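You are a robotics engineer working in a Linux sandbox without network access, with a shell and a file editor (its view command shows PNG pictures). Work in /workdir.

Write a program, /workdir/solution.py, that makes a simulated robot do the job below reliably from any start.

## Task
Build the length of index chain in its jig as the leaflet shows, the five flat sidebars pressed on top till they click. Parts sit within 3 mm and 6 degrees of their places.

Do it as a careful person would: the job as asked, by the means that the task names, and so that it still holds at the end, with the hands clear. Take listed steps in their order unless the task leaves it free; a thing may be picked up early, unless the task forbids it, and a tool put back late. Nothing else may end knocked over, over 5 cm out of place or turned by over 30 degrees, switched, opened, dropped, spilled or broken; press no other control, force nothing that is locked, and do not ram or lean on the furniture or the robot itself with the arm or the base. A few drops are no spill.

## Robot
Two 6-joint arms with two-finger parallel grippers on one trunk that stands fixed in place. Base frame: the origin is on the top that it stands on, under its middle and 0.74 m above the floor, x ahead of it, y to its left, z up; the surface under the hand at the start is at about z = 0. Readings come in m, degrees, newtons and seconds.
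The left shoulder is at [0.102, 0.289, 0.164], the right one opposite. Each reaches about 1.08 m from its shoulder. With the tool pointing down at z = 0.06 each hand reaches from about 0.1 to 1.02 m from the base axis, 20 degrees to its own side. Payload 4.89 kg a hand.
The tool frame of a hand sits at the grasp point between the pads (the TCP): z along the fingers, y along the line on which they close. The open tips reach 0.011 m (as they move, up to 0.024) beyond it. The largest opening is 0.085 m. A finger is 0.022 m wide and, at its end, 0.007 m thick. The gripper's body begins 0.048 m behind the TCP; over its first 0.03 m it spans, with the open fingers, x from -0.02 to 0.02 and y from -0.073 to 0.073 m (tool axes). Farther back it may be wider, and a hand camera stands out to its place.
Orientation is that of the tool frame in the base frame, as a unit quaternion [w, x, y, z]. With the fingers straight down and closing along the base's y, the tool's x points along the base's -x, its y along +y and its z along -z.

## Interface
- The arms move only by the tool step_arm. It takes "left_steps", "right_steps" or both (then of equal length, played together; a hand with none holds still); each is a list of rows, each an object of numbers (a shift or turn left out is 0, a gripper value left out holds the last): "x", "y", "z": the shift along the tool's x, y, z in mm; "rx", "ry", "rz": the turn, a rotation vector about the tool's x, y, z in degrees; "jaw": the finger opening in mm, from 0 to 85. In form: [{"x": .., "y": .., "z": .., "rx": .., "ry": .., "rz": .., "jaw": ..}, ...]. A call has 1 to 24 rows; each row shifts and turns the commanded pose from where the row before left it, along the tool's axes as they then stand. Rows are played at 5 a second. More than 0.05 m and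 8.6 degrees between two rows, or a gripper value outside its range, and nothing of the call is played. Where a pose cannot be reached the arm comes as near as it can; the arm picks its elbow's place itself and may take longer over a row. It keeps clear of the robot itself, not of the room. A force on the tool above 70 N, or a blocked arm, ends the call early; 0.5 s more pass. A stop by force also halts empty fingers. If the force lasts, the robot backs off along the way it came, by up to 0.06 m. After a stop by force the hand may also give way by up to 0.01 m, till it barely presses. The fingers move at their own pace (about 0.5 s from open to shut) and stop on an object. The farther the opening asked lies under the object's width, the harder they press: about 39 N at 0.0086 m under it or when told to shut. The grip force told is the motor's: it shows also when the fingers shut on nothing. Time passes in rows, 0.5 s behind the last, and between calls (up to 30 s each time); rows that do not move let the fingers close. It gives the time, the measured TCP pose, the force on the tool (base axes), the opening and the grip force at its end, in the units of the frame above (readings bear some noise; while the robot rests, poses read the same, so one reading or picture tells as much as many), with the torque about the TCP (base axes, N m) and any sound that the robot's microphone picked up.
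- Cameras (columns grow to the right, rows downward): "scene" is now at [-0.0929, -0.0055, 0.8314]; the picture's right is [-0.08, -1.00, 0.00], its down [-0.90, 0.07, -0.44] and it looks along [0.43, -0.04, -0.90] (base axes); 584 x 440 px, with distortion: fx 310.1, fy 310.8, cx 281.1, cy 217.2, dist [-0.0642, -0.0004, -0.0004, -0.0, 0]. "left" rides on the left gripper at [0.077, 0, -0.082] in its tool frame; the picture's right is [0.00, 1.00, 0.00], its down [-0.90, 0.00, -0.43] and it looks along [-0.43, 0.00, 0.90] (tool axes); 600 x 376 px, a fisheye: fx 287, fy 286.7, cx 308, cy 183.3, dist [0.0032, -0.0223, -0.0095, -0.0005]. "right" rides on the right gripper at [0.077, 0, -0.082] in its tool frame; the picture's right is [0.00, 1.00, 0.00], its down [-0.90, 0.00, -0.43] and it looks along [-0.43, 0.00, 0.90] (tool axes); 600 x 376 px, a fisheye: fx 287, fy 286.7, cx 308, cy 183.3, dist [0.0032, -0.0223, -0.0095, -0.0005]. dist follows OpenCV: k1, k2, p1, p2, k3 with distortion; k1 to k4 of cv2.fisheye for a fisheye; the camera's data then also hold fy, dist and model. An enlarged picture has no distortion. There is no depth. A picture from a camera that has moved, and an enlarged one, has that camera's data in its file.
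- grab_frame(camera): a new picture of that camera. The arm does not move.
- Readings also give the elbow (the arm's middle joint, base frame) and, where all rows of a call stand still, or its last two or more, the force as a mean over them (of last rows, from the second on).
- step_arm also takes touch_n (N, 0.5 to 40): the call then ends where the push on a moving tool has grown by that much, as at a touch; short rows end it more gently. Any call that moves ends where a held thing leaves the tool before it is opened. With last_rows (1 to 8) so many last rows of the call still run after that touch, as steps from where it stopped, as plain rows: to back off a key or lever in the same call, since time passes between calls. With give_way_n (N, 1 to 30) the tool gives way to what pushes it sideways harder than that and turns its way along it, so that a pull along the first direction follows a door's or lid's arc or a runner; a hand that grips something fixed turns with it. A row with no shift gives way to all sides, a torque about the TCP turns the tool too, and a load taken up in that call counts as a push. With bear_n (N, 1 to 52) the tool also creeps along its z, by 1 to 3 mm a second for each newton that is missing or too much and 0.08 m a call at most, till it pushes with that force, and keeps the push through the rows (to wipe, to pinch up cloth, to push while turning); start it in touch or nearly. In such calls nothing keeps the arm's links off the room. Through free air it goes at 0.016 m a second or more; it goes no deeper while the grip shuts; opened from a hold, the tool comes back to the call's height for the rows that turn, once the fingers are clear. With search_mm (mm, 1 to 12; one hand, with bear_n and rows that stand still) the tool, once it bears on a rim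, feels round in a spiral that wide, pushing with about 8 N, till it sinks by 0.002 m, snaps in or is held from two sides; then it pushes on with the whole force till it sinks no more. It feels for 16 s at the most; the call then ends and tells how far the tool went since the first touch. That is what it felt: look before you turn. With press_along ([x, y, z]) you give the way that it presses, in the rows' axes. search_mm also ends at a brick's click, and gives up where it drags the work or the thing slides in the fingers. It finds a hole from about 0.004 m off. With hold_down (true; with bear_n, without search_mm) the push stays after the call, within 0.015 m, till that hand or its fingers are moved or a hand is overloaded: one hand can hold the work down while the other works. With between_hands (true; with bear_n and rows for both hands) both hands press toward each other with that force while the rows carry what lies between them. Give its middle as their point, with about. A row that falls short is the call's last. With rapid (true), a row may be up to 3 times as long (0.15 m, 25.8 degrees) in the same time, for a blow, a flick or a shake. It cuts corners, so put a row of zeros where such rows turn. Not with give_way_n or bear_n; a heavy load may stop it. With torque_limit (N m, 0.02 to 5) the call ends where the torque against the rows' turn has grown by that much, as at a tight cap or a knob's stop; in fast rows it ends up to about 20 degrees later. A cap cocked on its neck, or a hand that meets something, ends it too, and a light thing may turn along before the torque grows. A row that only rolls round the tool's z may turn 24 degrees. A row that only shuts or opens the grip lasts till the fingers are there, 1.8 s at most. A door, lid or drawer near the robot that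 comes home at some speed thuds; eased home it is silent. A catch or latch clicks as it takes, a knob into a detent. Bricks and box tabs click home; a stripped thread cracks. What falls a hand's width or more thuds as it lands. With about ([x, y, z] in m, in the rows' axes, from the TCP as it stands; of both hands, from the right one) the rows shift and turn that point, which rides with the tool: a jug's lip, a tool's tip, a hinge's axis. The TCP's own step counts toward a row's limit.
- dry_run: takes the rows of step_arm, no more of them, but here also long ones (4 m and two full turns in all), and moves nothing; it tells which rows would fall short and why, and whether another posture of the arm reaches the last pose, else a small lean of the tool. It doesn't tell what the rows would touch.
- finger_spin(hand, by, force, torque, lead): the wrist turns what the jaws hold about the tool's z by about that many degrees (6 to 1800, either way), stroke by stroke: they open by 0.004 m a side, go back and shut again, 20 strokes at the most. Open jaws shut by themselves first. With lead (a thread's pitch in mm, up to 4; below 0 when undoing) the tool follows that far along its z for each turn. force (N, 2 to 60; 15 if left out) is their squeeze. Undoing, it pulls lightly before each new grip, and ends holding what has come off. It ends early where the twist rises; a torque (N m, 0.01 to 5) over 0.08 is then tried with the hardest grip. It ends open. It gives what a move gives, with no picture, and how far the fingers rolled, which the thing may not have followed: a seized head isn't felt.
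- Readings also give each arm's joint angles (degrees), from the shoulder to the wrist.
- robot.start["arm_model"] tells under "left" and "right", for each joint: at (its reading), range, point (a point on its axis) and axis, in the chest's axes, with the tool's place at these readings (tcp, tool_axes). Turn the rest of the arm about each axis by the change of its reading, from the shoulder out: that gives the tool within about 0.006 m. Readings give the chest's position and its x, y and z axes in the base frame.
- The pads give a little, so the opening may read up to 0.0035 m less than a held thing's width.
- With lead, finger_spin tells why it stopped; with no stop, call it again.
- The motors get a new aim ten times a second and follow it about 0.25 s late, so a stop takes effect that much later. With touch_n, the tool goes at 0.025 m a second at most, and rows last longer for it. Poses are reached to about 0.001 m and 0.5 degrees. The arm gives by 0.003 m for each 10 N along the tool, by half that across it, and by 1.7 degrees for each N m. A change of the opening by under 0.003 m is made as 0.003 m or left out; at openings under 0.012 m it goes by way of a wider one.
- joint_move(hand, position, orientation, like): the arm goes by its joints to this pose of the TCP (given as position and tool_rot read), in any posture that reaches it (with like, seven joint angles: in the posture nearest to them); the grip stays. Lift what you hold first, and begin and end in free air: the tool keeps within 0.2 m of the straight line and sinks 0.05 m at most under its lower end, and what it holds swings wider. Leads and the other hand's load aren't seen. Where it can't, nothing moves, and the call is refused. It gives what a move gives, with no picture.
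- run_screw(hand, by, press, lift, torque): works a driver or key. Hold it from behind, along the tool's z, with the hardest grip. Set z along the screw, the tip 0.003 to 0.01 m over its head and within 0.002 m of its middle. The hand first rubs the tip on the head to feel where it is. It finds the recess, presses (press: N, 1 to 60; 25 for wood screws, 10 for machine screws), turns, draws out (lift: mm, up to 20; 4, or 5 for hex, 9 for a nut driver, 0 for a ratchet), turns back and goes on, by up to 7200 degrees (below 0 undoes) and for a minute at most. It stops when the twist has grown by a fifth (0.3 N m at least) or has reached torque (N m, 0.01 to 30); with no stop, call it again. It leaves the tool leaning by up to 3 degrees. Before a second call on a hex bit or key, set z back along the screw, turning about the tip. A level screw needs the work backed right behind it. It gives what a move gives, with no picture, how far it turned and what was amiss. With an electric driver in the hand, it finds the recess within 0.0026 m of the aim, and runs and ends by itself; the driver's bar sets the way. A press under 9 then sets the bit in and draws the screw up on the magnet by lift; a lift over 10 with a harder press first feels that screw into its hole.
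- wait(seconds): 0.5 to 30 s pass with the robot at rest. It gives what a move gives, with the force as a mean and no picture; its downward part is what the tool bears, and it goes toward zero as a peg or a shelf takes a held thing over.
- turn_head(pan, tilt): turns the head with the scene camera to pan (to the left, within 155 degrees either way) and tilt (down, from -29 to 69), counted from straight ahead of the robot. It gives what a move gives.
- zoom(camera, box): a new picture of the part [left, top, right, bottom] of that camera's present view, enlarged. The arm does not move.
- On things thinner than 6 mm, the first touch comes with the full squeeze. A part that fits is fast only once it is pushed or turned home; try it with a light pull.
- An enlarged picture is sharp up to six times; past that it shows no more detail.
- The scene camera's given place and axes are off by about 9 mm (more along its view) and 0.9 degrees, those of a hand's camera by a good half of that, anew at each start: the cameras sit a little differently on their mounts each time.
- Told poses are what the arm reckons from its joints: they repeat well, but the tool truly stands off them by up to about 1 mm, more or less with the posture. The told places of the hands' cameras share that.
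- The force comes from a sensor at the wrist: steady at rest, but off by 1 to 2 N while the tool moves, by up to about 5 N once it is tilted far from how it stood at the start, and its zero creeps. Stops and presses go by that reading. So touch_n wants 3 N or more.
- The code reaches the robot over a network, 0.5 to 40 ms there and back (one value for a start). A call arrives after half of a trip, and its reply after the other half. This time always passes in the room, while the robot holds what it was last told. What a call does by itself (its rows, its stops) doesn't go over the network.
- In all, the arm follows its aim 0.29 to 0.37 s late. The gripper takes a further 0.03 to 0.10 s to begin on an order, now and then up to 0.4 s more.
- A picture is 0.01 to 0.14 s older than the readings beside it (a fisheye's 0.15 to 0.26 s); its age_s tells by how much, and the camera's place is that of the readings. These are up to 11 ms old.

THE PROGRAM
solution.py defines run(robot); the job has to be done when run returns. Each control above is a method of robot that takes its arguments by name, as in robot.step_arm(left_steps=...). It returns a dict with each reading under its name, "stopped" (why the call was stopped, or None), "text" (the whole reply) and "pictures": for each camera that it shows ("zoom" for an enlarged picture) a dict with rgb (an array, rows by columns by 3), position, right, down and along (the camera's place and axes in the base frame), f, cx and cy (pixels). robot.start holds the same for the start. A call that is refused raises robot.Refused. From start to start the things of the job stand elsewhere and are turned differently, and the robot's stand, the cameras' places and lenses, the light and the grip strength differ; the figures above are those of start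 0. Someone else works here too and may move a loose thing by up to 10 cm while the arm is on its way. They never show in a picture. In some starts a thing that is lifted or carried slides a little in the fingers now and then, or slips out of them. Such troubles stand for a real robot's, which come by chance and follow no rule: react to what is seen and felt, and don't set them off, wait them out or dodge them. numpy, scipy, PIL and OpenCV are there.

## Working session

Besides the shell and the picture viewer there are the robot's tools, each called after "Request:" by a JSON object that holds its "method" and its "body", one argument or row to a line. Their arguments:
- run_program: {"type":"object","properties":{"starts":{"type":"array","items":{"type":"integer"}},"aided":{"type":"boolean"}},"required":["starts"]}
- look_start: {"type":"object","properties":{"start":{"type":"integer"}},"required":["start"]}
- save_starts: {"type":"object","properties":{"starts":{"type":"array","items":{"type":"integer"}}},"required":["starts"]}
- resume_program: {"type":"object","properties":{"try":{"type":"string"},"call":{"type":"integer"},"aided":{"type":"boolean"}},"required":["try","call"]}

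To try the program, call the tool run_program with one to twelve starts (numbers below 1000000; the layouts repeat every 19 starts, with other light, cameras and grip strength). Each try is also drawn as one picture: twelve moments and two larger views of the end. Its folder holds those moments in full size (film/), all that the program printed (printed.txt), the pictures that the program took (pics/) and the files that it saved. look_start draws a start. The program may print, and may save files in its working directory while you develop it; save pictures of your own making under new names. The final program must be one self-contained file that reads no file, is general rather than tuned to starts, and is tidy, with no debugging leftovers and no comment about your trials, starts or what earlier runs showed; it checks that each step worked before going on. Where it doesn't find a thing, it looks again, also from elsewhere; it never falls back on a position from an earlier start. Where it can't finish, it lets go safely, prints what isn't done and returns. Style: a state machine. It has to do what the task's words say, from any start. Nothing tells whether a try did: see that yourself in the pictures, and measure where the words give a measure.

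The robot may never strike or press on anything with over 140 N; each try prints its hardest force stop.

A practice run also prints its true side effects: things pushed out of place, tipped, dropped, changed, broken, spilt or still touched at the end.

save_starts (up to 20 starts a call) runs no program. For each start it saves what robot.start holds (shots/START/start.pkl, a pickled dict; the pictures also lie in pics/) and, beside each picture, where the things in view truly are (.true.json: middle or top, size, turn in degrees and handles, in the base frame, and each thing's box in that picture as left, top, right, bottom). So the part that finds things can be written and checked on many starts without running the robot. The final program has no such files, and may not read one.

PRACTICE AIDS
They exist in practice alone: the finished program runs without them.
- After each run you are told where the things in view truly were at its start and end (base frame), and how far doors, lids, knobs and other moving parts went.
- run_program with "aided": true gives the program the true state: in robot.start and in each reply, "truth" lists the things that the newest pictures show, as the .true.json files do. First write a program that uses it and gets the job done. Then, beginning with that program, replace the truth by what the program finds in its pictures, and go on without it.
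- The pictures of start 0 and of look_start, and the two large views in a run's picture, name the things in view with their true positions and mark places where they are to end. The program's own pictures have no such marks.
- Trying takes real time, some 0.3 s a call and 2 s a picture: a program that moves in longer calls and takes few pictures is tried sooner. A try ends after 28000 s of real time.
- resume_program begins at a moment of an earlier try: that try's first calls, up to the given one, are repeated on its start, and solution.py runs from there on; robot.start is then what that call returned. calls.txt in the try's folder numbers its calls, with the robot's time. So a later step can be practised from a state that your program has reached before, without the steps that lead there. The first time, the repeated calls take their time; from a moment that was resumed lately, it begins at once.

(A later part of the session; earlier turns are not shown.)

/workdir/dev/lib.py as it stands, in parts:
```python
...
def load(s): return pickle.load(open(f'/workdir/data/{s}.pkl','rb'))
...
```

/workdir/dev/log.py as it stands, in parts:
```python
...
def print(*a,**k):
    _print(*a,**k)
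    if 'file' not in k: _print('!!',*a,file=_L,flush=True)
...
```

Request:
{"method": "run_program", "body": {
  "starts": [2,8,18,0,11,12,3,16],
  "aided": true
}}

```text
start 2: the program ran to its end; ended at 965 s after 618 calls; force stops 0; side effects: none; picture: runs/022_start2/film.png
truly, at the start (base frame, m): pin link middle [0.077, 0.249, 0.022], turned -176.0 degrees; bushed sidebar middle [0.433, 0.341, 0.014], turned -177.0 degrees; chain roller middle [0.179, 0.186, 0.009], turned 120.0 degrees; chain roller middle [0.45, 0.123, 0.009], turned 6.0 degrees; bushed sidebar middle [0.502, 0.022, 0.014], turned 93.0 degrees; chain roller middle [0.283, 0.224, 0.009], turned -106.0 degrees; chain roller middle [0.298, 0.301, 0.009], turned -165.0 degrees; bushed sidebar middle [0.135, 0.034, 0.014], turned 93.0 degrees; chain roller middle [0.141, -0.146, 0.009], turned -83.0 degrees; chain roller middle [0.462, -0.099, 0.009], turned -3.0 degrees; inner sidebar middle [0.303, -0.395, 0.016], turned -95.0 degrees; inner sidebar middle [0.362, -0.4, 0.016], turned -95.0 degrees; inner sidebar middle [0.422, -0.406, 0.016], turned -95.0 degrees; outer sidebar middle [0.482, -0.411, 0.016], turned -95.0 degrees; outer sidebar middle [0.542, -0.416, 0.016], turned -95.0 degrees; chain leaflet middle [0.652, -0.034, 0.133], turned -84.0 degrees
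truly, at the end (base frame, m): pin link middle [0.291, -0.183, 0.034], turned -90.0 degrees; bushed sidebar middle [0.29, 0.007, 0.031], turned -90.0 degrees; chain roller middle [0.291, -0.215, 0.031], turned 146.0 degrees; chain roller middle [0.291, -0.151, 0.031], turned 48.0 degrees; bushed sidebar middle [0.291, -0.247, 0.031], turned 89.0 degrees; chain roller middle [0.291, -0.025, 0.031], turned -76.0 degrees; chain roller middle [0.29, -0.278, 0.031], turned -134.0 degrees; bushed sidebar middle [0.291, -0.12, 0.031], turned 90.0 degrees; chain roller middle [0.291, 0.039, 0.031], turned -33.0 degrees; chain roller middle [0.291, -0.088, 0.031], turned 68.0 degrees; inner sidebar middle [0.29, 0.007, 0.043], turned 90.0 degrees; inner sidebar middle [0.291, -0.247, 0.043], turned -91.0 degrees; inner sidebar middle [0.291, -0.12, 0.043], turned 90.0 degrees; outer sidebar middle [0.291, -0.183, 0.048], turned 90.0 degrees; outer sidebar middle [0.291, -0.056, 0.048], turned 90.0 degrees; sidebar rest middle [0.423, -0.409, 0.007], turned -95.0 degrees
GRASP: dropped on purpose
GRASP: the fingers shut to 0 mm, not on the bushed sidebar
CARRY: dropped on purpose
INSPECT: the bushed sidebar is not where it was seen
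CARRY: dropped on purpose
CARRY: dropped on purpose
GRASP: a finger came down on something beside the outer sidebar
GRASP: a finger came down on something beside the outer sidebar
GRASP: a finger came down on something beside the outer sidebar
INSPECT: the outer sidebar is not where it was seen
The chain is built.

start 8: the program ran to its end; ended at 1046 s after 724 calls; force stops 0; side effects: none; picture: runs/022_start8/film.png
truly, at the start (base frame, m): pin link middle [0.528, 0.264, 0.022], turned -145.0 degrees; bushed sidebar middle [0.494, -0.061, 0.014], turned 48.0 degrees; chain roller middle [0.368, 0.342, 0.009], turned 174.0 degrees; chain roller middle [0.361, 0.243, 0.009], turned -23.0 degrees; bushed sidebar middle [0.467, -0.281, 0.014], turned -103.0 degrees; chain roller middle [0.216, 0.016, 0.009], turned -87.0 degrees; chain roller middle [0.036, 0.135, 0.009], turned -177.0 degrees; bushed sidebar middle [0.403, -0.162, 0.014], turned 80.0 degrees; chain roller middle [0.422, 0.043, 0.009], turned -90.0 degrees; chain roller middle [0.103, 0.044, 0.009], turned -131.0 degrees; inner sidebar middle [0.201, -0.444, 0.016], turned -94.0 degrees; inner sidebar middle [0.261, -0.448, 0.016], turned -94.0 degrees; inner sidebar middle [0.32, -0.453, 0.016], turned -94.0 degrees; outer sidebar middle [0.38, -0.457, 0.016], turned -94.0 degrees; outer sidebar middle [0.44, -0.462, 0.016], turned -94.0 degrees; spacer middle [0.704, 0.42, 0.013], turned -116.0 degrees
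truly, at the end (base frame, m): pin link middle [0.341, -0.183, 0.034], turned 90.0 degrees; bushed sidebar middle [0.34, 0.007, 0.031], turned -89.0 degrees; chain roller middle [0.341, -0.279, 0.031], turned 38.0 degrees; chain roller middle [0.341, -0.151, 0.031], turned -112.0 degrees; bushed sidebar middle [0.34, -0.247, 0.031], turned -90.0 degrees; chain roller middle [0.341, -0.025, 0.031], turned -162.0 degrees; chain roller middle [0.341, -0.215, 0.031], turned -111.0 degrees; bushed sidebar middle [0.341, -0.12, 0.031], turned 90.0 degrees; chain roller middle [0.34, 0.038, 0.031], turned -137.0 degrees; chain roller middle [0.341, -0.088, 0.031], turned 174.0 degrees; inner sidebar middle [0.341, -0.12, 0.043], turned 90.0 degrees; inner sidebar middle [0.34, 0.007, 0.043], turned -89.0 degrees; inner sidebar middle [0.34, -0.247, 0.043], turned 90.0 degrees; outer sidebar middle [0.341, -0.056, 0.048], turned 90.0 degrees; outer sidebar middle [0.341, -0.183, 0.048], turned 90.0 degrees; sidebar rest middle [0.324, -0.454, 0.007], turned -94.0 degrees
CARRY: dropped on purpose
CARRY: dropped on purpose
CARRY: dropped on purpose
INSERT: dropped on purpose
GRASP: dropped on purpose
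SET_DOWN: the left arm fell short
RECOVER: the left arm fell short
RECOVER: the left arm fell short
RECOVER: the left arm fell short
RECOVER: the left arm fell short
RECOVER: the left arm fell short
RECOVER: the left arm fell short
RECOVER: the left arm fell short
RECOVER: the left arm fell short
RECOVER: the left arm fell short
RECOVER: the left arm fell short
RECOVER: the left arm fell short
RECOVER: the left arm fell short
RECOVER: the left arm fell short
RECOVER: the left arm fell short
RECOVER: the left arm fell short
RECOVER: the left arm fell short
GRASP: dropped on purpose
The chain is built.

start 18: the program ran to its end; ended at 1383 s after 797 calls; force stops 0; side effects: none; picture: runs/022_start18/film.png
truly, at the start (base frame, m): pin link middle [0.044, 0.63, 0.022], turned -75.0 degrees; bushed sidebar middle [-0.038, 0.306, 0.014], turned -125.0 degrees; chain roller middle [0.056, 0.283, 0.009], turned 52.0 degrees; chain roller middle [0.174, 0.636, 0.009], turned -1.0 degrees; bushed sidebar middle [0.116, -0.023, 0.014], turned 143.0 degrees; chain roller middle [0.14, 0.155, 0.009], turned 176.0 degrees; chain roller middle [0.317, 0.489, 0.009], turned -2.0 degrees; bushed sidebar middle [0.349, -0.052, 0.014], turned -1.0 degrees; chain roller middle [0.352, 0.323, 0.009], turned 91.0 degrees; chain roller middle [0.349, 0.414, 0.009], turned 43.0 degrees; inner sidebar middle [0.08, -0.203, 0.016], turned -78.0 degrees; inner sidebar middle [0.139, -0.191, 0.016], turned -78.0 degrees; inner sidebar middle [0.198, -0.178, 0.016], turned -78.0 degrees; outer sidebar middle [0.256, -0.166, 0.016], turned -78.0 degrees; outer sidebar middle [0.315, -0.153, 0.016], turned -78.0 degrees; chain leaflet middle [0.576, 0.117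, 0.133], turned -93.0 degrees
truly, at the end (base frame, m): pin link middle [0.239, 0.116, 0.034], turned 90.0 degrees; bushed sidebar middle [0.24, 0.307, 0.031], turned -90.0 degrees; chain roller middle [0.24, 0.211, 0.031], turned 156.0 degrees; chain roller middle [0.24, 0.021, 0.031], turned 138.0 degrees; bushed sidebar middle [0.24, 0.053, 0.031], turned 91.0 degrees; chain roller middle [0.239, 0.148, 0.031], turned -163.0 degrees; chain roller middle [0.239, 0.085, 0.031], turned -133.0 degrees; bushed sidebar middle [0.24, 0.18, 0.031], turned -91.0 degrees; chain roller middle [0.241, 0.339, 0.031], turned 142.0 degrees; chain roller middle [0.24, 0.275, 0.031], turned 74.0 degrees; inner sidebar middle [0.24, 0.18, 0.043], turned -91.0 degrees; inner sidebar middle [0.24, 0.307, 0.043], turned -90.0 degrees; inner sidebar middle [0.24, 0.053, 0.043], turned -89.0 degrees; outer sidebar middle [0.24, 0.243, 0.048], turned -90.0 degrees; outer sidebar middle [0.239, 0.116, 0.048], turned -90.0 degrees
INSPECT: the pin link is not where it was seen
CARRY: dropped on purpose
INSERT: dropped on purpose
CARRY: dropped on purpose
CARRY: dropped on purpose
CARRY: dropped on purpose
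GRASP: dropped on purpose
GRASP: dropped on purpose
The chain is built.

start 0: the program ran to its end; ended at 1619 s after 955 calls; force stops 0; side effects: none; picture: runs/022_start0/film.png
truly, at the start (base frame, m): pin link middle [0.518, 0.361, 0.022], turned 5.0 degrees; bushed sidebar middle [0.332, 0.269, 0.014], turned 116.0 degrees; chain roller middle [0.148, 0.292, 0.009], turned 134.0 degrees; chain roller middle [0.473, 0.433, 0.009], turned -155.0 degrees; bushed sidebar middle [0.466, 0.023, 0.014], turned -10.0 degrees; chain roller middle [0.434, 0.268, 0.009], turned 88.0 degrees; chain roller middle [0.197, 0.061, 0.009], turned 153.0 degrees; bushed sidebar middle [0.158, -0.189, 0.014], turned 83.0 degrees; chain roller middle [0.446, 0.154, 0.009], turned -82.0 degrees; chain roller middle [0.523, 0.241, 0.009], turned 73.0 degrees; inner sidebar middle [0.165, -0.354, 0.016], turned -96.0 degrees; inner sidebar middle [0.225, -0.36, 0.016], turned -96.0 degrees; inner sidebar middle [0.284, -0.366, 0.016], turned -96.0 degrees; outer sidebar middle [0.344, -0.372, 0.016], turned -96.0 degrees; outer sidebar middle [0.404, -0.378, 0.016], turned -96.0 degrees; chain leaflet middle [0.647, -0.017, 0.133], turned -91.0 degrees
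truly, at the end (base frame, m): pin link middle [0.34, -0.084, 0.034], turned -90.0 degrees; bushed sidebar middle [0.34, -0.147, 0.031], turned 89.0 degrees; chain roller middle [0.34, -0.115, 0.031], turned 142.0 degrees; chain roller middle [0.34, -0.178, 0.031], turned 95.0 degrees; bushed sidebar middle [0.34, 0.107, 0.031], turned -89.0 degrees; chain roller middle [0.34, 0.011, 0.031], turned 118.0 degrees; chain roller middle [0.34, 0.139, 0.031], turned 140.0 degrees; bushed sidebar middle [0.341, -0.02, 0.031], turned 90.0 degrees; chain roller middle [0.341, 0.076, 0.031], turned -29.0 degrees; chain roller middle [0.341, -0.052, 0.031], turned 117.0 degrees; inner sidebar middle [0.341, -0.02, 0.043], turned -90.0 degrees; inner sidebar middle [0.34, 0.107, 0.043], turned -89.0 degrees; inner sidebar middle [0.34, -0.147, 0.043], turned -91.0 degrees; outer sidebar middle [0.34, -0.084, 0.048], turned -90.0 degrees; outer sidebar middle [0.341, 0.044, 0.048], turned -90.0 degrees; parts bin middle [0.724, 0.37, 0.038], turned -94.0 degrees
CARRY: dropped on purpose
GRASP: a finger came down on something beside the bushed sidebar
GRASP: dropped on purpose
GRASP: the fingers shut to 0 mm, not on the bushed sidebar
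INSPECT: the bushed sidebar is not where it was seen
GRASP: a finger came down on something beside the bushed sidebar
GRASP: a finger came down on something beside the bushed sidebar
GRASP: a finger came down on something beside the bushed sidebar
GRASP: a finger came down on something beside the bushed sidebar
GRASP: a finger came down on something beside the bushed sidebar
GRASP: a finger came down on something beside the bushed sidebar
GRASP: a finger came down on something beside the bushed sidebar
GRASP: dropped on purpose
GRASP: dropped on purpose
CARRY: dropped on purpose
The chain is built.

start 11: the program ran to its end; ended at 1080 s after 672 calls; force stops 0; side effects: none; picture: runs/022_start11/film.png
truly, at the start (base frame, m): pin link middle [0.374, 0.284, 0.022], turned -137.0 degrees; bushed sidebar middle [0.109, -0.077, 0.014], turned -28.0 degrees; chain roller middle [0.374, 0.161, 0.009], turned 12.0 degrees; chain roller middle [0.392, 0.404, 0.009], turned 128.0 degrees; bushed sidebar middle [0.449, -0.032, 0.014], turned 167.0 degrees; chain roller middle [0.152, 0.017, 0.009], turned -25.0 degrees; chain roller middle [0.325, 0.385, 0.009], turned 81.0 degrees; bushed sidebar middle [0.466, -0.311, 0.014], turned -56.0 degrees; chain roller middle [0.473, 0.241, 0.009], turned -155.0 degrees; chain roller middle [0.477, 0.112, 0.009], turned 49.0 degrees; inner sidebar middle [0.226, -0.52, 0.016], turned -72.0 degrees; inner sidebar middle [0.283, -0.501, 0.016], turned -72.0 degrees; inner sidebar middle [0.341, -0.483, 0.016], turned -72.0 degrees; outer sidebar middle [0.398, -0.465, 0.016], turned -72.0 degrees; outer sidebar middle [0.455, -0.447, 0.016], turned -72.0 degrees; sidebar rest middle [0.341,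 -0.483, 0.007], turned -72.0 degrees
truly, at the end (base frame, m): pin link middle [0.341, -0.183, 0.034], turned 90.0 degrees; bushed sidebar middle [0.34, 0.007, 0.031], turned -90.0 degrees; chain roller middle [0.34, -0.025, 0.031], turned -72.0 degrees; chain roller middle [0.34, -0.279, 0.031], turned 15.0 degrees; bushed sidebar middle [0.34, -0.247, 0.031], turned 89.0 degrees; chain roller middle [0.34, 0.039, 0.031], turned -170.0 degrees; chain roller middle [0.341, -0.215, 0.031], turned -32.0 degrees; bushed sidebar middle [0.341, -0.12, 0.031], turned -90.0 degrees; chain roller middle [0.341, -0.152, 0.031], turned 116.0 degrees; chain roller middle [0.341, -0.088, 0.031], turned -21.0 degrees; inner sidebar middle [0.34, -0.247, 0.043], turned 89.0 degrees; inner sidebar middle [0.34, 0.007, 0.043], turned 90.0 degrees; inner sidebar middle [0.341, -0.12, 0.043], turned 90.0 degrees; outer sidebar middle [0.34, -0.057, 0.048], turned 91.0 degrees; outer sidebar middle [0.341, -0.183, 0.048], turned 90.0 degrees; sidebar rest middle [0.345, -0.481, 0.007], turned -72.0 degrees
GRASP: dropped on purpose
GRASP: dropped on purpose
INSPECT: the bushed sidebar is not where it was seen
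CARRY: dropped on purpose
INSERT: dropped on purpose
INSERT: dropped on purpose
INSPECT: the toppled inner sidebar is not where it was seen
GRASP: dropped on purpose
The chain is built.

start 12: the program ran to its end; ended at 1315 s after 788 calls; force stops 0; side effects: none; picture: runs/022_start12/film.png
truly, at the start (base frame, m): pin link middle [0.088, 0.058, 0.022], turned 83.0 degrees; bushed sidebar middle [0.466, -0.185, 0.014], turned -139.0 degrees; chain roller middle [0.379, 0.301, 0.009], turned 75.0 degrees; chain roller middle [0.563, 0.19, 0.009], turned 152.0 degrees; bushed sidebar middle [0.42, 0.172, 0.014], turned 10.0 degrees; chain roller middle [0.325, 0.154, 0.009], turned -148.0 degrees; chain roller middle [0.169, 0.37, 0.009], turned -16.0 degrees; bushed sidebar middle [0.135, -0.282, 0.014], turned 5.0 degrees; chain roller middle [0.174, -0.039, 0.009], turned 170.0 degrees; chain roller middle [0.255, 0.311, 0.009], turned 31.0 degrees; inner sidebar middle [0.324, -0.435, 0.016], turned -98.0 degrees; inner sidebar middle [0.384, -0.443, 0.016], turned -98.0 degrees; inner sidebar middle [0.443, -0.452, 0.016], turned -98.0 degrees; outer sidebar middle [0.503, -0.46, 0.016], turned -98.0 degrees; outer sidebar middle [0.562, -0.468, 0.016], turned -98.0 degrees; chain leaflet middle [0.665, -0.14, 0.133], turned -97.0 degrees
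truly, at the end (base frame, m): pin link middle [0.34, -0.184, 0.034], turned 90.0 degrees; bushed sidebar middle [0.34, -0.247, 0.031], turned 90.0 degrees; chain roller middle [0.341, -0.089, 0.031], turned -15.0 degrees; chain roller middle [0.341, -0.152, 0.031], turned 80.0 degrees; bushed sidebar middle [0.34, 0.007, 0.031], turned -89.0 degrees; chain roller middle [0.341, -0.025, 0.031], turned 137.0 degrees; chain roller middle [0.34, -0.279, 0.031], turned -109.0 degrees; bushed sidebar middle [0.341, -0.121, 0.031], turned -90.0 degrees; chain roller middle [0.34, 0.039, 0.031], turned 141.0 degrees; chain roller middle [0.34, -0.216, 0.031], turned 60.0 degrees; inner sidebar middle [0.34, 0.007, 0.043], turned 91.0 degrees; inner sidebar middle [0.341, -0.121, 0.043], turned 90.0 degrees; inner sidebar middle [0.34, -0.247, 0.043], turned 90.0 degrees; outer sidebar middle [0.34, -0.184, 0.048], turned 90.0 degrees; outer sidebar middle [0.341, -0.057, 0.048], turned 90.0 degrees; sidebar rest middle [0.445, -0.452, 0.007], turned -98.0 degrees
CARRY: dropped on purpose
GRASP: stopped in row 4 (left hand): the held thing left the tool; the commanded pose is now the measured one
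GRASP: dropped on purpose
CARRY: dropped on purpose
GRASP: dropped on purpose
GRASP: dropped on purpose
GRASP: stopped in row 4 (right hand): the held thing left the tool; the commanded pose is now the measured one
GRASP: dropped on purpose
GRASP: stopped in row 4 (right hand): the held thing left the tool; the commanded pose is now the measured one
INSERT: the inner sidebar stopped 6 mm above its seat
RECOVER: stopped in row 3 (right hand): the held thing left the tool; the commanded pose is now the measured one
GRASP: stopped in row 4 (right hand): the held thing left the tool; the commanded pose is now the measured one
CARRY: dropped on purpose
GRASP: stopped in row 4 (right hand): the held thing left the tool; the commanded pose is now the measured one
The chain is built.

start 3: the program ran to its end; ended at 902 s after 593 calls; force stops 0; side effects: none; picture: runs/022_start3/film.png
truly, at the start (base frame, m): pin link middle [0.37, 0.036, 0.022], turned 75.0 degrees; bushed sidebar middle [0.118, 0.012, 0.014], turned 47.0 degrees; chain roller middle [0.417, 0.372, 0.009], turned 78.0 degrees; chain roller middle [0.297, 0.236, 0.009], turned 156.0 degrees; bushed sidebar middle [0.168, -0.152, 0.014], turned 87.0 degrees; chain roller middle [-0.002, 0.126, 0.009], turned -20.0 degrees; chain roller middle [0.374, 0.266, 0.009], turned 112.0 degrees; bushed sidebar middle [0.401, -0.191, 0.014], turned -53.0 degrees; chain roller middle [0.473, 0.238, 0.009], turned 122.0 degrees; chain roller middle [0.425, 0.168, 0.009], turned -66.0 degrees; inner sidebar middle [0.274, -0.411, 0.016], turned -93.0 degrees; inner sidebar middle [0.334, -0.414, 0.016], turned -93.0 degrees; inner sidebar middle [0.394, -0.417, 0.016], turned -93.0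 degrees; outer sidebar middle [0.453, -0.421, 0.016], turned -93.0 degrees; outer sidebar middle [0.513, -0.424, 0.016], turned -93.0 degrees; parts bin middle [0.674, 0.45, 0.038], turned -87.0 degrees
truly, at the end (base frame, m): pin link middle [0.291, -0.133, 0.034], turned 90.0 degrees; bushed sidebar middle [0.29, -0.07, 0.031], turned 90.0 degrees; chain roller middle [0.291, -0.228, 0.031], turned -32.0 degrees; chain roller middle [0.29, 0.025, 0.031], turned 86.0 degrees; bushed sidebar middle [0.29, 0.057, 0.031], turned 91.0 degrees; chain roller middle [0.289, 0.089, 0.031], turned -39.0 degrees; chain roller middle [0.291, -0.102, 0.031], turned 19.0 degrees; bushed sidebar middle [0.29, -0.197, 0.031], turned -90.0 degrees; chain roller middle [0.291, -0.165, 0.031], turned 31.0 degrees; chain roller middle [0.29, -0.038, 0.031], turned -135.0 degrees; inner sidebar middle [0.29, 0.057, 0.043], turned -90.0 degrees; inner sidebar middle [0.29, -0.197, 0.043], turned -90.0 degrees; inner sidebar middle [0.29, -0.07, 0.043], turned -90.0 degrees; outer sidebar middle [0.29, -0.006, 0.048], turned 90.0 degrees; outer sidebar middle [0.291, -0.133, 0.048], turned 90.0 degrees; sidebar rest middle [0.393, -0.417, 0.007], turned -93.0 degrees
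GRASP: dropped on purpose
INSPECT: the bushed sidebar is not where it was seen
CARRY: dropped on purpose
GRASP: dropped on purpose
CARRY: dropped on purpose
GRASP: a finger came down on something beside the outer sidebar
CARRY: dropped on purpose
The chain is built.

start 16: the program ran to its end; ended at 1032 s after 669 calls; force stops 0; side effects: none; picture: runs/022_start16/film.png
truly, at the start (base frame, m): pin link middle [0.147, -0.047, 0.022], turned 6.0 degrees; bushed sidebar middle [0.465, 0.277, 0.014], turned -151.0 degrees; chain roller middle [0.088, 0.072, 0.009], turned -149.0 degrees; chain roller middle [0.38, -0.034, 0.009], turned 143.0 degrees; bushed sidebar middle [0.4, -0.226, 0.014], turned 113.0 degrees; chain roller middle [0.159, 0.305, 0.009], turned -104.0 degrees; chain roller middle [0.453, 0.027, 0.009], turned 156.0 degrees; bushed sidebar middle [0.086, -0.165, 0.014], turned 77.0 degrees; chain roller middle [0.402, 0.13, 0.009], turned -120.0 degrees; chain roller middle [0.46, -0.082, 0.009], turned -52.0 degrees; inner sidebar middle [0.224, -0.437, 0.016], turned -83.0 degrees; inner sidebar middle [0.283, -0.43, 0.016], turned -83.0 degrees; inner sidebar middle [0.343, -0.422, 0.016], turned -83.0 degrees; outer sidebar middle [0.402, -0.415, 0.016], turned -83.0 degrees; outer sidebar middle [0.462, -0.407, 0.016], turned -83.0 degrees; chain leaflet middle [0.634, -0.178, 0.133], turned -91.0 degrees
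truly, at the end (base frame, m): pin link middle [0.291, -0.184, 0.034], turned -90.0 degrees; bushed sidebar middle [0.29, -0.12, 0.031], turned 91.0 degrees; chain roller middle [0.291, -0.152, 0.031], turned 178.0 degrees; chain roller middle [0.29, 0.038, 0.031], turned 89.0 degrees; bushed sidebar middle [0.29, -0.247, 0.031], turned 89.0 degrees; chain roller middle [0.289, -0.278, 0.031], turned 171.0 degrees; chain roller middle [0.291, -0.215, 0.031], turned 105.0 degrees; bushed sidebar middle [0.29, 0.007, 0.031], turned 90.0 degrees; chain roller middle [0.29, -0.024, 0.031], turned 114.0 degrees; chain roller middle [0.29, -0.088, 0.031], turned -90.0 degrees; inner sidebar middle [0.29, -0.12, 0.043], turned -90.0 degrees; inner sidebar middle [0.29, 0.007, 0.043], turned -90.0 degrees; inner sidebar middle [0.29, -0.247, 0.043], turned 89.0 degrees; outer sidebar middle [0.29, -0.057, 0.048], turned -90.0 degrees; outer sidebar middle [0.291, -0.184, 0.048], turned 90.0 degrees; sidebar rest middle [0.345, -0.422, 0.007], turned -83.0 degrees
GRASP: dropped on purpose
CARRY: dropped on purpose
CARRY: dropped on purpose
INSERT: dropped on purpose
GRASP: dropped on purpose
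GRASP: dropped on purpose
GRASP: stopped in row 4 (left hand): the held thing left the tool; the commanded pose is now the measured one
The chain is built.
```

```bash
cd /workdir && grep -n "fell short" runs/022_start8/log.txt | head -3 && awk '/SET_DOWN: the left arm fell short/{print NR}' runs/022_start8/log.txt | head -1 | { read n; sed -n "$((n-22)),$((n+8))p" runs/022_start8/log.txt | cut -c1-220; echo ...; sed -n "$((n+30)),$((n+48))p" runs/022_start8/log.txt | cut -c1-220; }
```

```text
302:!! SET_DOWN: the left arm fell short
304:!! RECOVER: the left arm fell short
306:!! RECOVER: the left arm fell short
AIM call 472 t=704.9 right
   fit 473 inner sidebar [ -0.29   0.34 -23.32   0.03   0.14  -0.05] d [-0.15  0.34 -0.13  0.03  0.06 -0.05] rim/marks 0.9 0
   stud [0.06 0.1 ] 0.89
   stud [0.07 0.02] 0.84
   target (4, 5) [  0.07   0.06   0.   179.93   0.     0.  ]
INSERT call 473 t=704.9 right
   feel 480 True z 65.8 left 3.7 [0.1, -0.5, 0.6] [ 340.39 -247.29   42.48   89.95   -0.1    -0.13]
VERIFY call 482 t=717.3 right
   fit 483 inner sidebar [ 340.44 -247.23   42.47   89.9     0.15   -0.14] d [ 0.28 -0.37  0.77 -0.03  0.15 -0.14] rim/marks 0.95 0
PRESS call 483 t=717.3 right
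   feel 486 True z 70.9 left 4.1 [-0.1, -0.6, 0.9] 
   heard 487 snap 30
CHOOSE call 489 t=726.4 right
   grip left inner sidebar [ 199.77 -444.77   14.     85.      0.      0.  ] 0 45 22 False room 22.6
INSPECT call 558 t=793.1 left
   fit 560 inner sidebar [ 200.31 -444.27   15.42   85.57    0.     -0.  ] d [-0.96  2.    1.42  0.57  0.   -0.  ] rim/marks 1.0 0
GRASP call 561 t=793.1 left
   feel 564 False z 30.2 left 2.2 [-0.5, 1.3, 4.2] 
   held guess [-14.86   0.   -37.5    0.   -45.36   0.  ] 30.4 40.7
SET_DOWN call 566 t=803.0 left
   fit 567 inner sidebar [-20.4    0.07 -36.76   0.28 -36.56   0.01] d [-5.54  0.07  0.73  0.28  8.8   0.01] rim/marks 0.5 0
   feel 570 True z 25.9 left 15.5 [0.6, -1.5, -1.1] [ 480.27 -121.59    8.52  -44.98   -0.     -0.28]
!! SET_DOWN: the left arm fell short
RECOVER call 572 t=814.7 left
!! RECOVER: the left arm fell short
RECOVER call 573 t=815.5 left
!! RECOVER: the left arm fell short
RECOVER call 574 t=816.4 left
!! RECOVER: the left arm fell short
RECOVER call 575 t=817.2 left
!! RECOVER: the left arm fell short
...
!! RECOVER: the left arm fell short
RECOVER call 587 t=827.0 left
!! RECOVER: the left arm fell short
RECOVER call 588 t=827.8 left
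CHOOSE call 589 t=829.1 left
SEARCH call 589 t=829.1 left
   parts [('inner', 480, -122, 135, 0.98), ('outer', 382, -460, 85, 0.86), ('outer', 442, -464, 85, 0.84)]
   clues []
CHOOSE call 600 t=841.5 left
   grip left inner sidebar [ 480.  -122.5    0.   135.     0.     0. ] 180 0 0 False room 64.0
INSPECT call 604 t=857.5 left
   fit 606 inner sidebar [ 480.2  -123.65    0.07  137.32   -0.      0.  ] d [ 0.2   0.35  0.07  2.32 -0.    0.  ] rim/marks 1.0 0
GRASP call 607 t=857.5 left
   feel 613 True z 22.9 left 4.9 [-0.6, -0.2, 0.5] 
   INJECT grasp 1 2 inner sidebar
!! GRASP: dropped on purpose
RECOVER call 616 t=870.2 left
CHOOSE call 616 t=870.2 left
TRACE call 616 t=870.2 left
```

```bash
cd /workdir && sed -n 1,32p runs/022_start18/log.txt | cut -c1-260
```

```text
SURVEY call 0 t=0.0 right
CALIBRATE call 13 t=26.2 right
   cal 4 [-3.48  0.9   1.15  0.16 -0.25 -0.26] [240.18 180.24   0.   -89.89   0.     0.  ] 1.0
   cal 4 [-3.43 -1.19  6.59 -0.14 -0.27 -0.23] [240.16 180.14   0.   -90.03   0.     0.  ] 1.0
   cal 1 [ 5.63 -3.44 -0.77  0.05  0.06  1.19] [240.16 180.14   0.   -90.03   0.     0.  ] 1.0
   parts [('rolle', 56, 282, 0, 0.98), ('rolle', 316, 488, 0, 0.97), ('bushe', -38, 308, 55, 0.86), ('rolle', 140, 156, 0, 0.98), ('inner', 80, -204, 100, 0.98), ('inner', 139, -192, 100, 0.98), ('inner', 198, -179, 105, 0.97), ('outer', 315, -156, 105, 0.85),
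   jigs [array([240.18, 180.24,   0.  , -89.89,   0.  ,   0.  ]), array([240.16, 180.14,   0.  , -90.03,   0.  ,   0.  ])] scene [ 5.63 -3.44 -0.77  0.05  0.06  1.19]
CHOOSE call 62 t=109.0 left
SEARCH call 62 t=109.0 left
   parts [('rolle', 56, 282, 0, 0.98), ('rolle', 316, 489, 0, 0.97), ('bushe', -38, 308, 55, 0.87), ('rolle', 140, 156, 0, 0.98), ('inner', 139, -192, 100, 0.98), ('inner', 80, -204, 100, 0.98), ('inner', 198, -179, 105, 0.97), ('outer', 316, -152, 100, 0.83),
   clues [[543.0, 508.0], [520.0, 609.0], [630.0, 499.0], [537.0, 698.0], [252.0, -472.0]]
CHOOSE call 69 t=109.0 left
TRACE call 69 t=109.0 left
   strays 78 pin link [543.45 508.03] 66 s [(0.41, 'pin lin', [530, 593, 0, 85, 0, 0]), (0.39, 'pin lin', [530, 605, 3, 85, 12, 0]), (0.39, 'toppled', [530, 590, 6, 266, 0, 0]), (0.34, 'pin lin', [530, 586, 1, 82, 10, 1])]
CHOOSE call 78 t=129.0 left
TRACE call 78 t=129.0 left
   strays 85 pin link [520.34 608.83] 31 s [(0.47, 'toppled', [526, 688, 8, 273, 0, 0]), (0.45, 'pin lin', [533, 707, -1, 93, 0, 0]), (0.44, 'toppled', [523, 678, 21, 272, 0, 0]), (0.44, 'toppled', [529, 705, 9, 93, 0, 0])]
CHOOSE call 85 t=158.7 left
TRACE call 85 t=158.7 left
   strays 92 pin link [629.78 499.32] 7 s [(0.24, 'toppled', [710, 500, 15, 168, -20, 7]), (0.24, 'toppled', [714, 499, 12, 356, 19, 14]), (0.22, 'toppled', [708, 498, 13, 349, 0, 0]), (0.18, 'toppled', [713, 502, 13, 169, 0, 0])]
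CHOOSE call 92 t=192.3 left
TRACE call 92 t=192.3 left
   strays 99 pin link [537.   698.25] 64 s [(0.4, 'pin lin', [531, 688, 0, 93, 0, 0]), (0.4, 'pin lin', [530, 687, 4, 96, -15, 0]), (0.4, 'pin lin', [531, 690, -1, 93, -3, -9]), (0.39, 'pin lin', [530, 597, 6, 88, 0, 0])]
CHOOSE call 99 t=201.5 left
TRACE call 99 t=201.5 left
   strays 115 pin link [ 251.58 -471.63] 50 s [(0.32, 'pin lin', [175, -462, 20, 2, -3, -14]), (0.29, 'pin lin', [169, -470, 8, 0, 0, -10]), (0.29, 'pin lin', [284, -474, 0, 6, -9, -15]), (0.28, 'pin lin', [232, -472, 3, 0, 0, -14])]
CHOOSE call 115 t=240.9 left
SEARCH call 115 t=240.9 left
   clues []
CHOOSE call 118 t=274.0 left
   grip right pin link [-111.   -79.5    0.    30.     0.     0. ] 0 0 0 False room 51.5
INSPECT call 127 t=299.6 right
```

```bash
cd /workdir && grep -E "INJECT|strays|^!!|grip |dragged|feel|DRAG|SET_DOWN" runs/022_start0/log.txt | sed -n 5,75p | sed -E 's/ +/ /g' | cut -c1-200
```

```text
 feel 97 True z 22.2 left 4.2 [0.0, 0.2, 0.7] 
 INJECT carry 5 9 bushed sidebar
!! CARRY: dropped on purpose
 strays 110 bushed sidebar [261.77 -71.97] 65 s [(0.7, 'bushed ', [280, -33, 6, 90, 0, -27]), (0.46, 'bushed ', [280, -21, -4, 100, -18, -17]), (0.41, 'bushed ', [279, -27, -2, 93, 0, 0]), (0.39, 'bus
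 strays 130 bushed sidebar [726.75 291.75] 34 s [(0.5, 'toppled', [735, 311, 37, -4, 0, 0]), (0.49, 'toppled', [731, 311, 37, 356, 0, 0]), (0.44, 'toppled', [772, 306, 29, 356, 0, 0]), (0.37, 'toppled
 strays 137 bushed sidebar [272.5 612. ] 47 s [(0.27, 'toppled', [342, 616, 14, 180, 0, 0]), (0.26, 'toppled', [237, 618, 19, 180, 0, 0]), (0.26, 'toppled', [355, 619, 17, 180, 0, 0]), (0.26, 'toppled
 strays 144 bushed sidebar [ 0.25 616.5 ] 72 s [(0.15, 'bushed ', [75, 641, 5, 0, -2, 35]), (0.14, 'bushed ', [78, 636, 24, 0, 0, 0])]
 grip left bushed sidebar [280.23 -33.2 6.4 90.04 0.23 -27.38] 180 0 0 False room 2.2
 feel 154 True z 34.2 left 11.2 [-0.9, 0.5, 0.8] 
!! GRASP: a finger came down on something beside the bushed sidebar
 grip left bushed sidebar [465. 23. 0. 170. 0. 0.] 180 0 0 False room 42.3
 feel 163 True z 22.3 left 4.3 [0.3, 0.1, 0.6] 
 feel 177 True z 40.4 left 2.0 [-0.7, 0.3, -0.2] [339.63 106.43 16.85 -89.99 0.14 -0.01]
 grip left bushed sidebar [331.5 267.5 0. 115. 0. 0. ] 180 0 0 False room 43.3
 feel 187 True z 22.1 left 4.1 [-0.3, 0.3, 0.8] 
 INJECT grasp 0 2 bushed sidebar
!! GRASP: dropped on purpose
 strays 198 bushed sidebar [331.36 269.27] 12 s [(0.96, 'bushed ', [331, 269, 0, 116, 0, 0]), (0.91, 'bushed ', [331, 269, 0, 116, 0, 0]), (0.39, 'toppled', [331, 276, -4, 117, -21, 21])]
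 grip left bushed sidebar [331.41 268.57 0.14 115.57 0. -0. ] 180 0 0 False room 43.4
 feel 206 True z 22.0 left 4.0 [-1.0, 0.4, 0.6] 
!! GRASP: the fingers shut to 0 mm, not on the bushed sidebar
 grip left bushed sidebar [331.61 268.42 -0.13 115.57 -0. -0. ] 180 0 0 True room 16.5
!! INSPECT: the bushed sidebar is not where it was seen
 strays 222 bushed sidebar [331.61 268.42] 23 s [(0.93, 'bushed ', [363, 346, 0, 113, 0, 0]), (0.88, 'bushed ', [363, 346, 0, 113, 0, 0]), (0.26, 'toppled', [360, 329, -2, 295, 11, -33]), (0.2, 'toppl
 grip left bushed sidebar [363.11 344.92 0. 115. 0. 0. ] 180 0 0 False room 64.0
 feel 230 True z 22.2 left 4.2 [-0.8, 0.2, 0.7] 
 feel 244 False z 40.5 left 2.1 [-1.4, -2.4, 4.1] [ 339.18 -146.98 17.01 -89.67 0.16 0. ]
 grip left bushed sidebar [280.12 -33.74 6.73 90.07 0.23 -27.38] 180 0 -22 False room 3.8
 feel 255 True z 34.2 left 11.2 [-0.7, 0.1, 0.8] 
!! GRASP: a finger came down on something beside the bushed sidebar
 grip left bushed sidebar [280.42 -33.49 6.84 90.07 0.22 -27.38] 180 15 22 False room 1.3
 feel 263 True z 36.0 left 10.9 [-0.2, 0.1, 1.7] 
!! GRASP: a finger came down on something beside the bushed sidebar
 grip left bushed sidebar [279.91 -33.47 7.05 90.13 0.22 -27.38] 180 0 0 True room 13.1
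DRAG call 269 t=503.5 left
 feel 276 True z 37.5 left 7.6 [-0.9, 0.1, 0.6] 
 dragged to [287.89 -25.39 6.47 90.06 0.22 -27.39]
 grip left bushed sidebar [287.89 -25.39 6.47 90.06 0.22 -27.39] 180 0 0 False room 1.8
 grip left bushed sidebar [282.41 -27.63 7.07 90.03 0.22 -27.39] 180 0 0 True room 15.6
DRAG call 289 t=522.7 left
 feel 293 True z 38.5 left 7.7 [-0.9, 0.6, 0.3] 
 dragged to [290.99 -19.25 7.45 90.01 0.22 -27.39]
 grip left bushed sidebar [290.99 -19.25 7.45 90.01 0.22 -27.39] 180 0 0 False room 3.9
 grip left bushed sidebar [282.33 -23.07 6.91 90.04 0.22 -27.39] 180 0 0 True room 15.5
DRAG call 306 t=538.3 left
 feel 310 True z 38.5 left 7.4 [-1.0, 0.2, 0.4] 
 dragged to [282.74 41.67 7.57 89.99 0.22 -27.39]
 grip left bushed sidebar [282.74 41.67 7.57 89.99 0.22 -27.39] 180 0 0 False room 7.7
 feel 335 True z 38.7 left 15.7 [-1.6, 0.5, 0.9] 
!! GRASP: a finger came down on something beside the bushed sidebar
 grip left bushed sidebar [281.08 41.06 7.56 90.76 0.22 -27.39] 180 35 22 False room 3.4
 feel 344 True z 36.4 left 11.1 [0.1, -0.1, 2.7] 
!! GRASP: a finger came down on something beside the bushed sidebar
 grip left bushed sidebar [280.99 41.15 6.96 90.77 0.22 -27.39] 180 -35 -22 False room 2.5
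 feel 352 True z 36.4 left 11.1 [-2.6, 0.6, -0.6] 
!! GRASP: a finger came down on something beside the bushed sidebar
 grip left bushed sidebar [281.08 40.92 7.12 90.51 0.23 -27.39] 180 0 0 True room 13.2
DRAG call 358 t=611.0 left
 feel 362 True z 37.6 left 6.6 [-1.2, 0.8, 0.2] 
 dragged to [282.13 105.55 7.57 90.79 0.23 -27.39]
 grip left bushed sidebar [282.13 105.55 7.57 90.79 0.23 -27.39] 180 0 0 False room 8.8
 feel 373 True z 34.0 left 11.0 [-1.1, 0.5, 0.8] 
!! GRASP: a finger came down on something beside the bushed sidebar
 grip left bushed sidebar [280.42 104.19 6.79 90.04 0.22 -27.39] 180 0 0 True room 13.7
DRAG call 379 t=634.4 left
 feel 384 True z 37.4 left 7.3 [-1.2, 0.5, -0.2] 
 dragged to [280.13 168.64 6.7 90.05 0.22 -27.39]
 grip right bushed sidebar [280.13 168.64 6.7 90.05 0.22 -27.39] 0 0 0 False room 10.8
 feel 527 True z 34.0 left 11.0 [-0.1, 0.0, 1.1] 
!! GRASP: a finger came down on something beside the bushed sidebar
 grip right bushed sidebar [280.16 167.61 7.02 89.91 0.22 -27.39] 0 0 22 False room 4.0
```

```bash
cd /workdir && python3 - <<'EOF'
import pickle,numpy as np
L=pickle.load(open('runs/022_start8/rec.pkl','rb'))
for i in (568,569,570,571,572,573,574,580,586,587,588,589):
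    n,k,r=L[i]
    rows=k.get('left_steps',[])
    print(i,n,len(rows),{a:round(b,1) for a,b in rows[0].items()} if rows else '',r.get('left_position'),r.get('left_joint angles'),r.get('left_opening'),r.get('left_ft_force'))
    print('    ',[l[:230] for l in r['text'].split('\n') if not l.startswith(('left_','right_','chest','head','time'))])
EOF
grep -n "pin link" runs/022_start18/log.txt | sed -n 6,16p | cut -c1-200; grep -c . runs/022_start18/log.txt; sed -n 32,50p runs/022_start18/log.txt | cut -c1-150
```

```text
568 dry_run 20 {'x': -11.2, 'y': -20.1, 'z': -9.4, 'rx': -4.8, 'ry': -0.6, 'rz': 4.9} None None None None
     ['every row is in reach']
569 step_arm 21 {'x': -11.2, 'y': -20.1, 'z': -9.4, 'rx': -4.8, 'ry': -0.6, 'rz': 4.9} [0.5075, -0.1487, 0.0891] [41.7, 64.5, 0.0, 26.0, 54.1, 91.7, -3.1] 0.0304 [0.5, -1.6, -2.1]
     ["left joints allow a turn about the tool's z of: [170.0, -170.0]"]
570 step_arm 24 {'x': -2.8, 'y': 0.0, 'z': 3.7, 'rx': 0.0, 'ry': 0.0, 'rz': 0.0} [0.5073, -0.1487, 0.0259] [41.7, 66.0, 0.0, 32.4, 61.9, 91.7, -3.1] 0.0304 [0.6, -1.5, -1.1]
     ["left joints allow a turn about the tool's z of: [170.0, -170.0]", "stopped in row 19 (left hand): the force on the tool changed by as much as was asked; the commanded pose now lies on the row's line, as far along as the tool got"]
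571 step_arm 1 {'x': 0.0, 'y': 0.0, 'z': 0.0, 'rx': 0.0, 'ry': 0.0, 'rz': 0.0, 'jaw': 42.0} [0.5073, -0.1487, 0.0258] [41.7, 66.0, 0.0, 32.5, 61.9, 91.7, -3.1] 0.0424 [0.9, -1.2, -1.6]
     ["left joints allow a turn about the tool's z of: [170.0, -170.0]"]
572 step_arm 5 {'x': -0.0, 'y': -0.0, 'z': -30.8, 'rx': -0.0, 'ry': 0.0, 'rz': 0.0} [0.527, -0.168, 0.0642] [41.9, 77.0, 0.0, 4.4, 45.4, 91.9, -2.8] 0.0424 [0.5, -1.4, -1.5]
     ['left hand out of reach, approached as far as the arm can: row 2 (row 2: joint 3 at its end (1 is at the shoulder); short by 0.015 m and 0.0 degrees)', "left joints allow a turn about the tool's z of: [170.0, -170.0]"]
573 step_arm 4 {'x': -0.0, 'y': 0.0, 'z': -22.1, 'rx': -0.0, 'ry': 0.0, 'rz': 0.0} [0.5268, -0.1678, 0.0658] [41.9, 77.6, 0.0, 2.9, 44.4, 91.9, -2.8] 0.0424 [0.1, -1.9, -1.8]
     ['left hand out of reach, approached as far as the arm can: row 1 (row 1: joint 3 at its end (1 is at the shoulder); short by 0.02 m and 0.0 degrees)', "left joints allow a turn about the tool's z of: [170.0, -170.0]"]
574 step_arm 4 {'x': -0.0, 'y': 0.0, 'z': -21.1, 'rx': -0.0, 'ry': 0.0, 'rz': 0.0} [0.5278, -0.1677, 0.0681] [41.8, 78.3, 0.0, 1.1, 43.4, 91.9, -2.8] 0.0424 [0.4, -2.0, -2.1]
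     ['left hand out of reach, approached as far as the arm can: row 1 (row 1: joint 3 at its end (1 is at the shoulder); short by 0.019 m and 0.0 degrees)', "left joints allow a turn about the tool's z of: [170.0, -170.0]"]
580 step_arm 3 {'x': -0.0, 'y': 0.0, 'z': -28.0, 'rx': -0.0, 'ry': -0.0, 'rz': 0.0} [0.5301, -0.169, 0.0787] [41.8, 77.4, 0.0, 1.1, 43.7, 91.7, -3.0] 0.0424 [0.4, -1.1, -0.6]
     ['left hand out of reach, approached as far as the arm can: row 1 (row 1: joint 3 at its end (1 is at the shoulder); short by 0.026 m and 0.0 degrees)', "left joints allow a turn about the tool's z of: [170.0, -170.0]"]
586 step_arm 3 {'x': 0.0, 'y': -0.0, 'z': -12.8, 'rx': 0.0, 'ry': 0.0, 'rz': -0.0} [0.532, -0.1702, 0.0916] [41.7, 76.4, 0.0, 1.1, 43.8, 91.6, -3.1] 0.0424 [0.0, -1.7, -1.1]
     ['left hand out of reach, approached as far as the arm can: row 1 (row 1: joint 3 at its end (1 is at the shoulder); short by 0.011 m and 0.0 degrees)', "left joints allow a turn about the tool's z of: [170.0, -170.0]"]
587 step_arm 3 {'x': 0.0, 'y': -0.0, 'z': -10.1, 'rx': 0.0, 'ry': 0.0, 'rz': 0.0} [0.5319, -0.1701, 0.0936] [41.7, 76.3, 0.0, 1.1, 43.8, 91.6, -3.1] 0.0424 [0.6, -1.3, -1.8]
     ['left hand out of reach, approached as far as the arm can: row 1 (row 1: joint 3 at its end (1 is at the shoulder); short by 0.008 m and 0.0 degrees)', "left joints allow a turn about the tool's z of: [170.0, -170.0]"]
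588 step_arm 3 {'x': -0.0, 'y': 0.0, 'z': -7.7, 'rx': 0.0, 'ry': 0.0, 'rz': 0.0} [0.532, -0.1708, 0.0962] [41.7, 76.1, 0.0, 1.1, 43.9, 91.6, -3.1] 0.0424 [0.1, -1.3, -1.2]
     ['left hand out of reach, approached as far as the arm can: row 1 (row 1: joint 3 at its end (1 is at the shoulder); short by 0.006 m and 0.0 degrees)', "left joints allow a turn about the tool's z of: [170.0, -170.0]"]
589 step_arm 3 {'x': 0.0, 'y': -0.0, 'z': -4.5, 'rx': 0.0, 'ry': 0.0, 'rz': 0.0} [0.5323, -0.1702, 0.0995] [41.6, 75.8, 0.0, 1.1, 43.8, 91.6, -3.1] 0.0424 [0.5, -1.2, -1.4]
     ["left joints allow a turn about the tool's z of: [0.0, 0.0]"]
31:   grip right pin link [-111.   -79.5    0.    30.     0.     0. ] 0 0 0 False room 51.5
33:   fit 129 pin link [-111.26  -71.44    0.02   26.89   -0.     -0.  ] d [-0.26  8.06  0.02 -3.11 -0.   -0.  ] rim/marks 0.02 0
34:   fit 129 pin link [-117.88  -71.25   -0.03   27.83   -0.     -0.  ] d [-6.88  8.25 -0.03 -2.17 -0.   -0.  ] rim/marks 0.04 0
35:   fit 129 pin link [-103.64  -69.75   -0.06   23.24    0.      0.  ] d [ 7.36  9.75 -0.06 -6.76  0.    0.  ] rim/marks 0.02 0
36:!! INSPECT: the pin link is not where it was seen
40:   strays 137 pin link [-111.   -79.5] 50 s [(0.35, 'pin lin', [-36, -20, 14, 136, 0, 0]), (0.35, 'pin lin', [-40, -13, 14, 125, -9, 9]), (0.32, 'pin lin', [-34, -22, 19, 133, 0, 0]), (0.29, 'pin l
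51:   grip left pin link [ 49.5 630.    0.  105.    0.    0. ] 0 8 0 False room 64.7
53:   fit 173 pin link [ 44.3  630.28   0.47 104.6    0.    -0.  ] d [-0.7  -1.22  0.47 -0.4   0.   -0.  ] rim/marks 0.95 0
59:   fit 184 pin link [  0.82   0.29 -27.13  -0.02 -10.82  -0.04] d [ 0.86  0.29 -2.15 -0.02 -2.88 -0.04] rim/marks 0.9 0
64:   fit 194 pin link [240.02 116.95  12.42 -90.11   0.41   0.07] d [-0.11  0.31 -0.58 -0.08  0.41  0.07] rim/marks 0.88 0
433
INSPECT call 127 t=299.6 right
   fit 129 pin link [-111.26  -71.44    0.02   26.89   -0.     -0.  ] d [-0.26  8.06  0.02 -3.11 -0.   -0.  ] rim/marks 0.02 0
   fit 129 pin link [-117.88  -71.25   -0.03   27.83   -0.     -0.  ] d [-6.88  8.25 -0.03 -2.17 -0.   -0.  ] rim/marks 0.04 0
   fit 129 pin link [-103.64  -69.75   -0.06   23.24    0.      0.  ] d [ 7.36  9.75 -0.06 -6.76  0.    0.  ] rim/marks 0.02 0
!! INSPECT: the pin link is not where it was seen
RECOVER call 129 t=299.6 right
CHOOSE call 129 t=299.6 right
TRACE call 129 t=299.6 right
   strays 137 pin link [-111.   -79.5] 50 s [(0.35, 'pin lin', [-36, -20, 14, 136, 0, 0]), (0.35, 'pin lin', [-40, -13, 14, 125, -9, 9]), (0.32, 'pin 
CHOOSE call 137 t=306.4 right
SEARCH call 137 t=306.4 right
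   clues []
CHOOSE call 141 t=343.8 right
SEARCH call 141 t=343.8 right
   clues []
CHOOSE call 150 t=369.7 left
SEARCH call 150 t=369.7 left
   clues []
CHOOSE call 155 t=379.6 left
```

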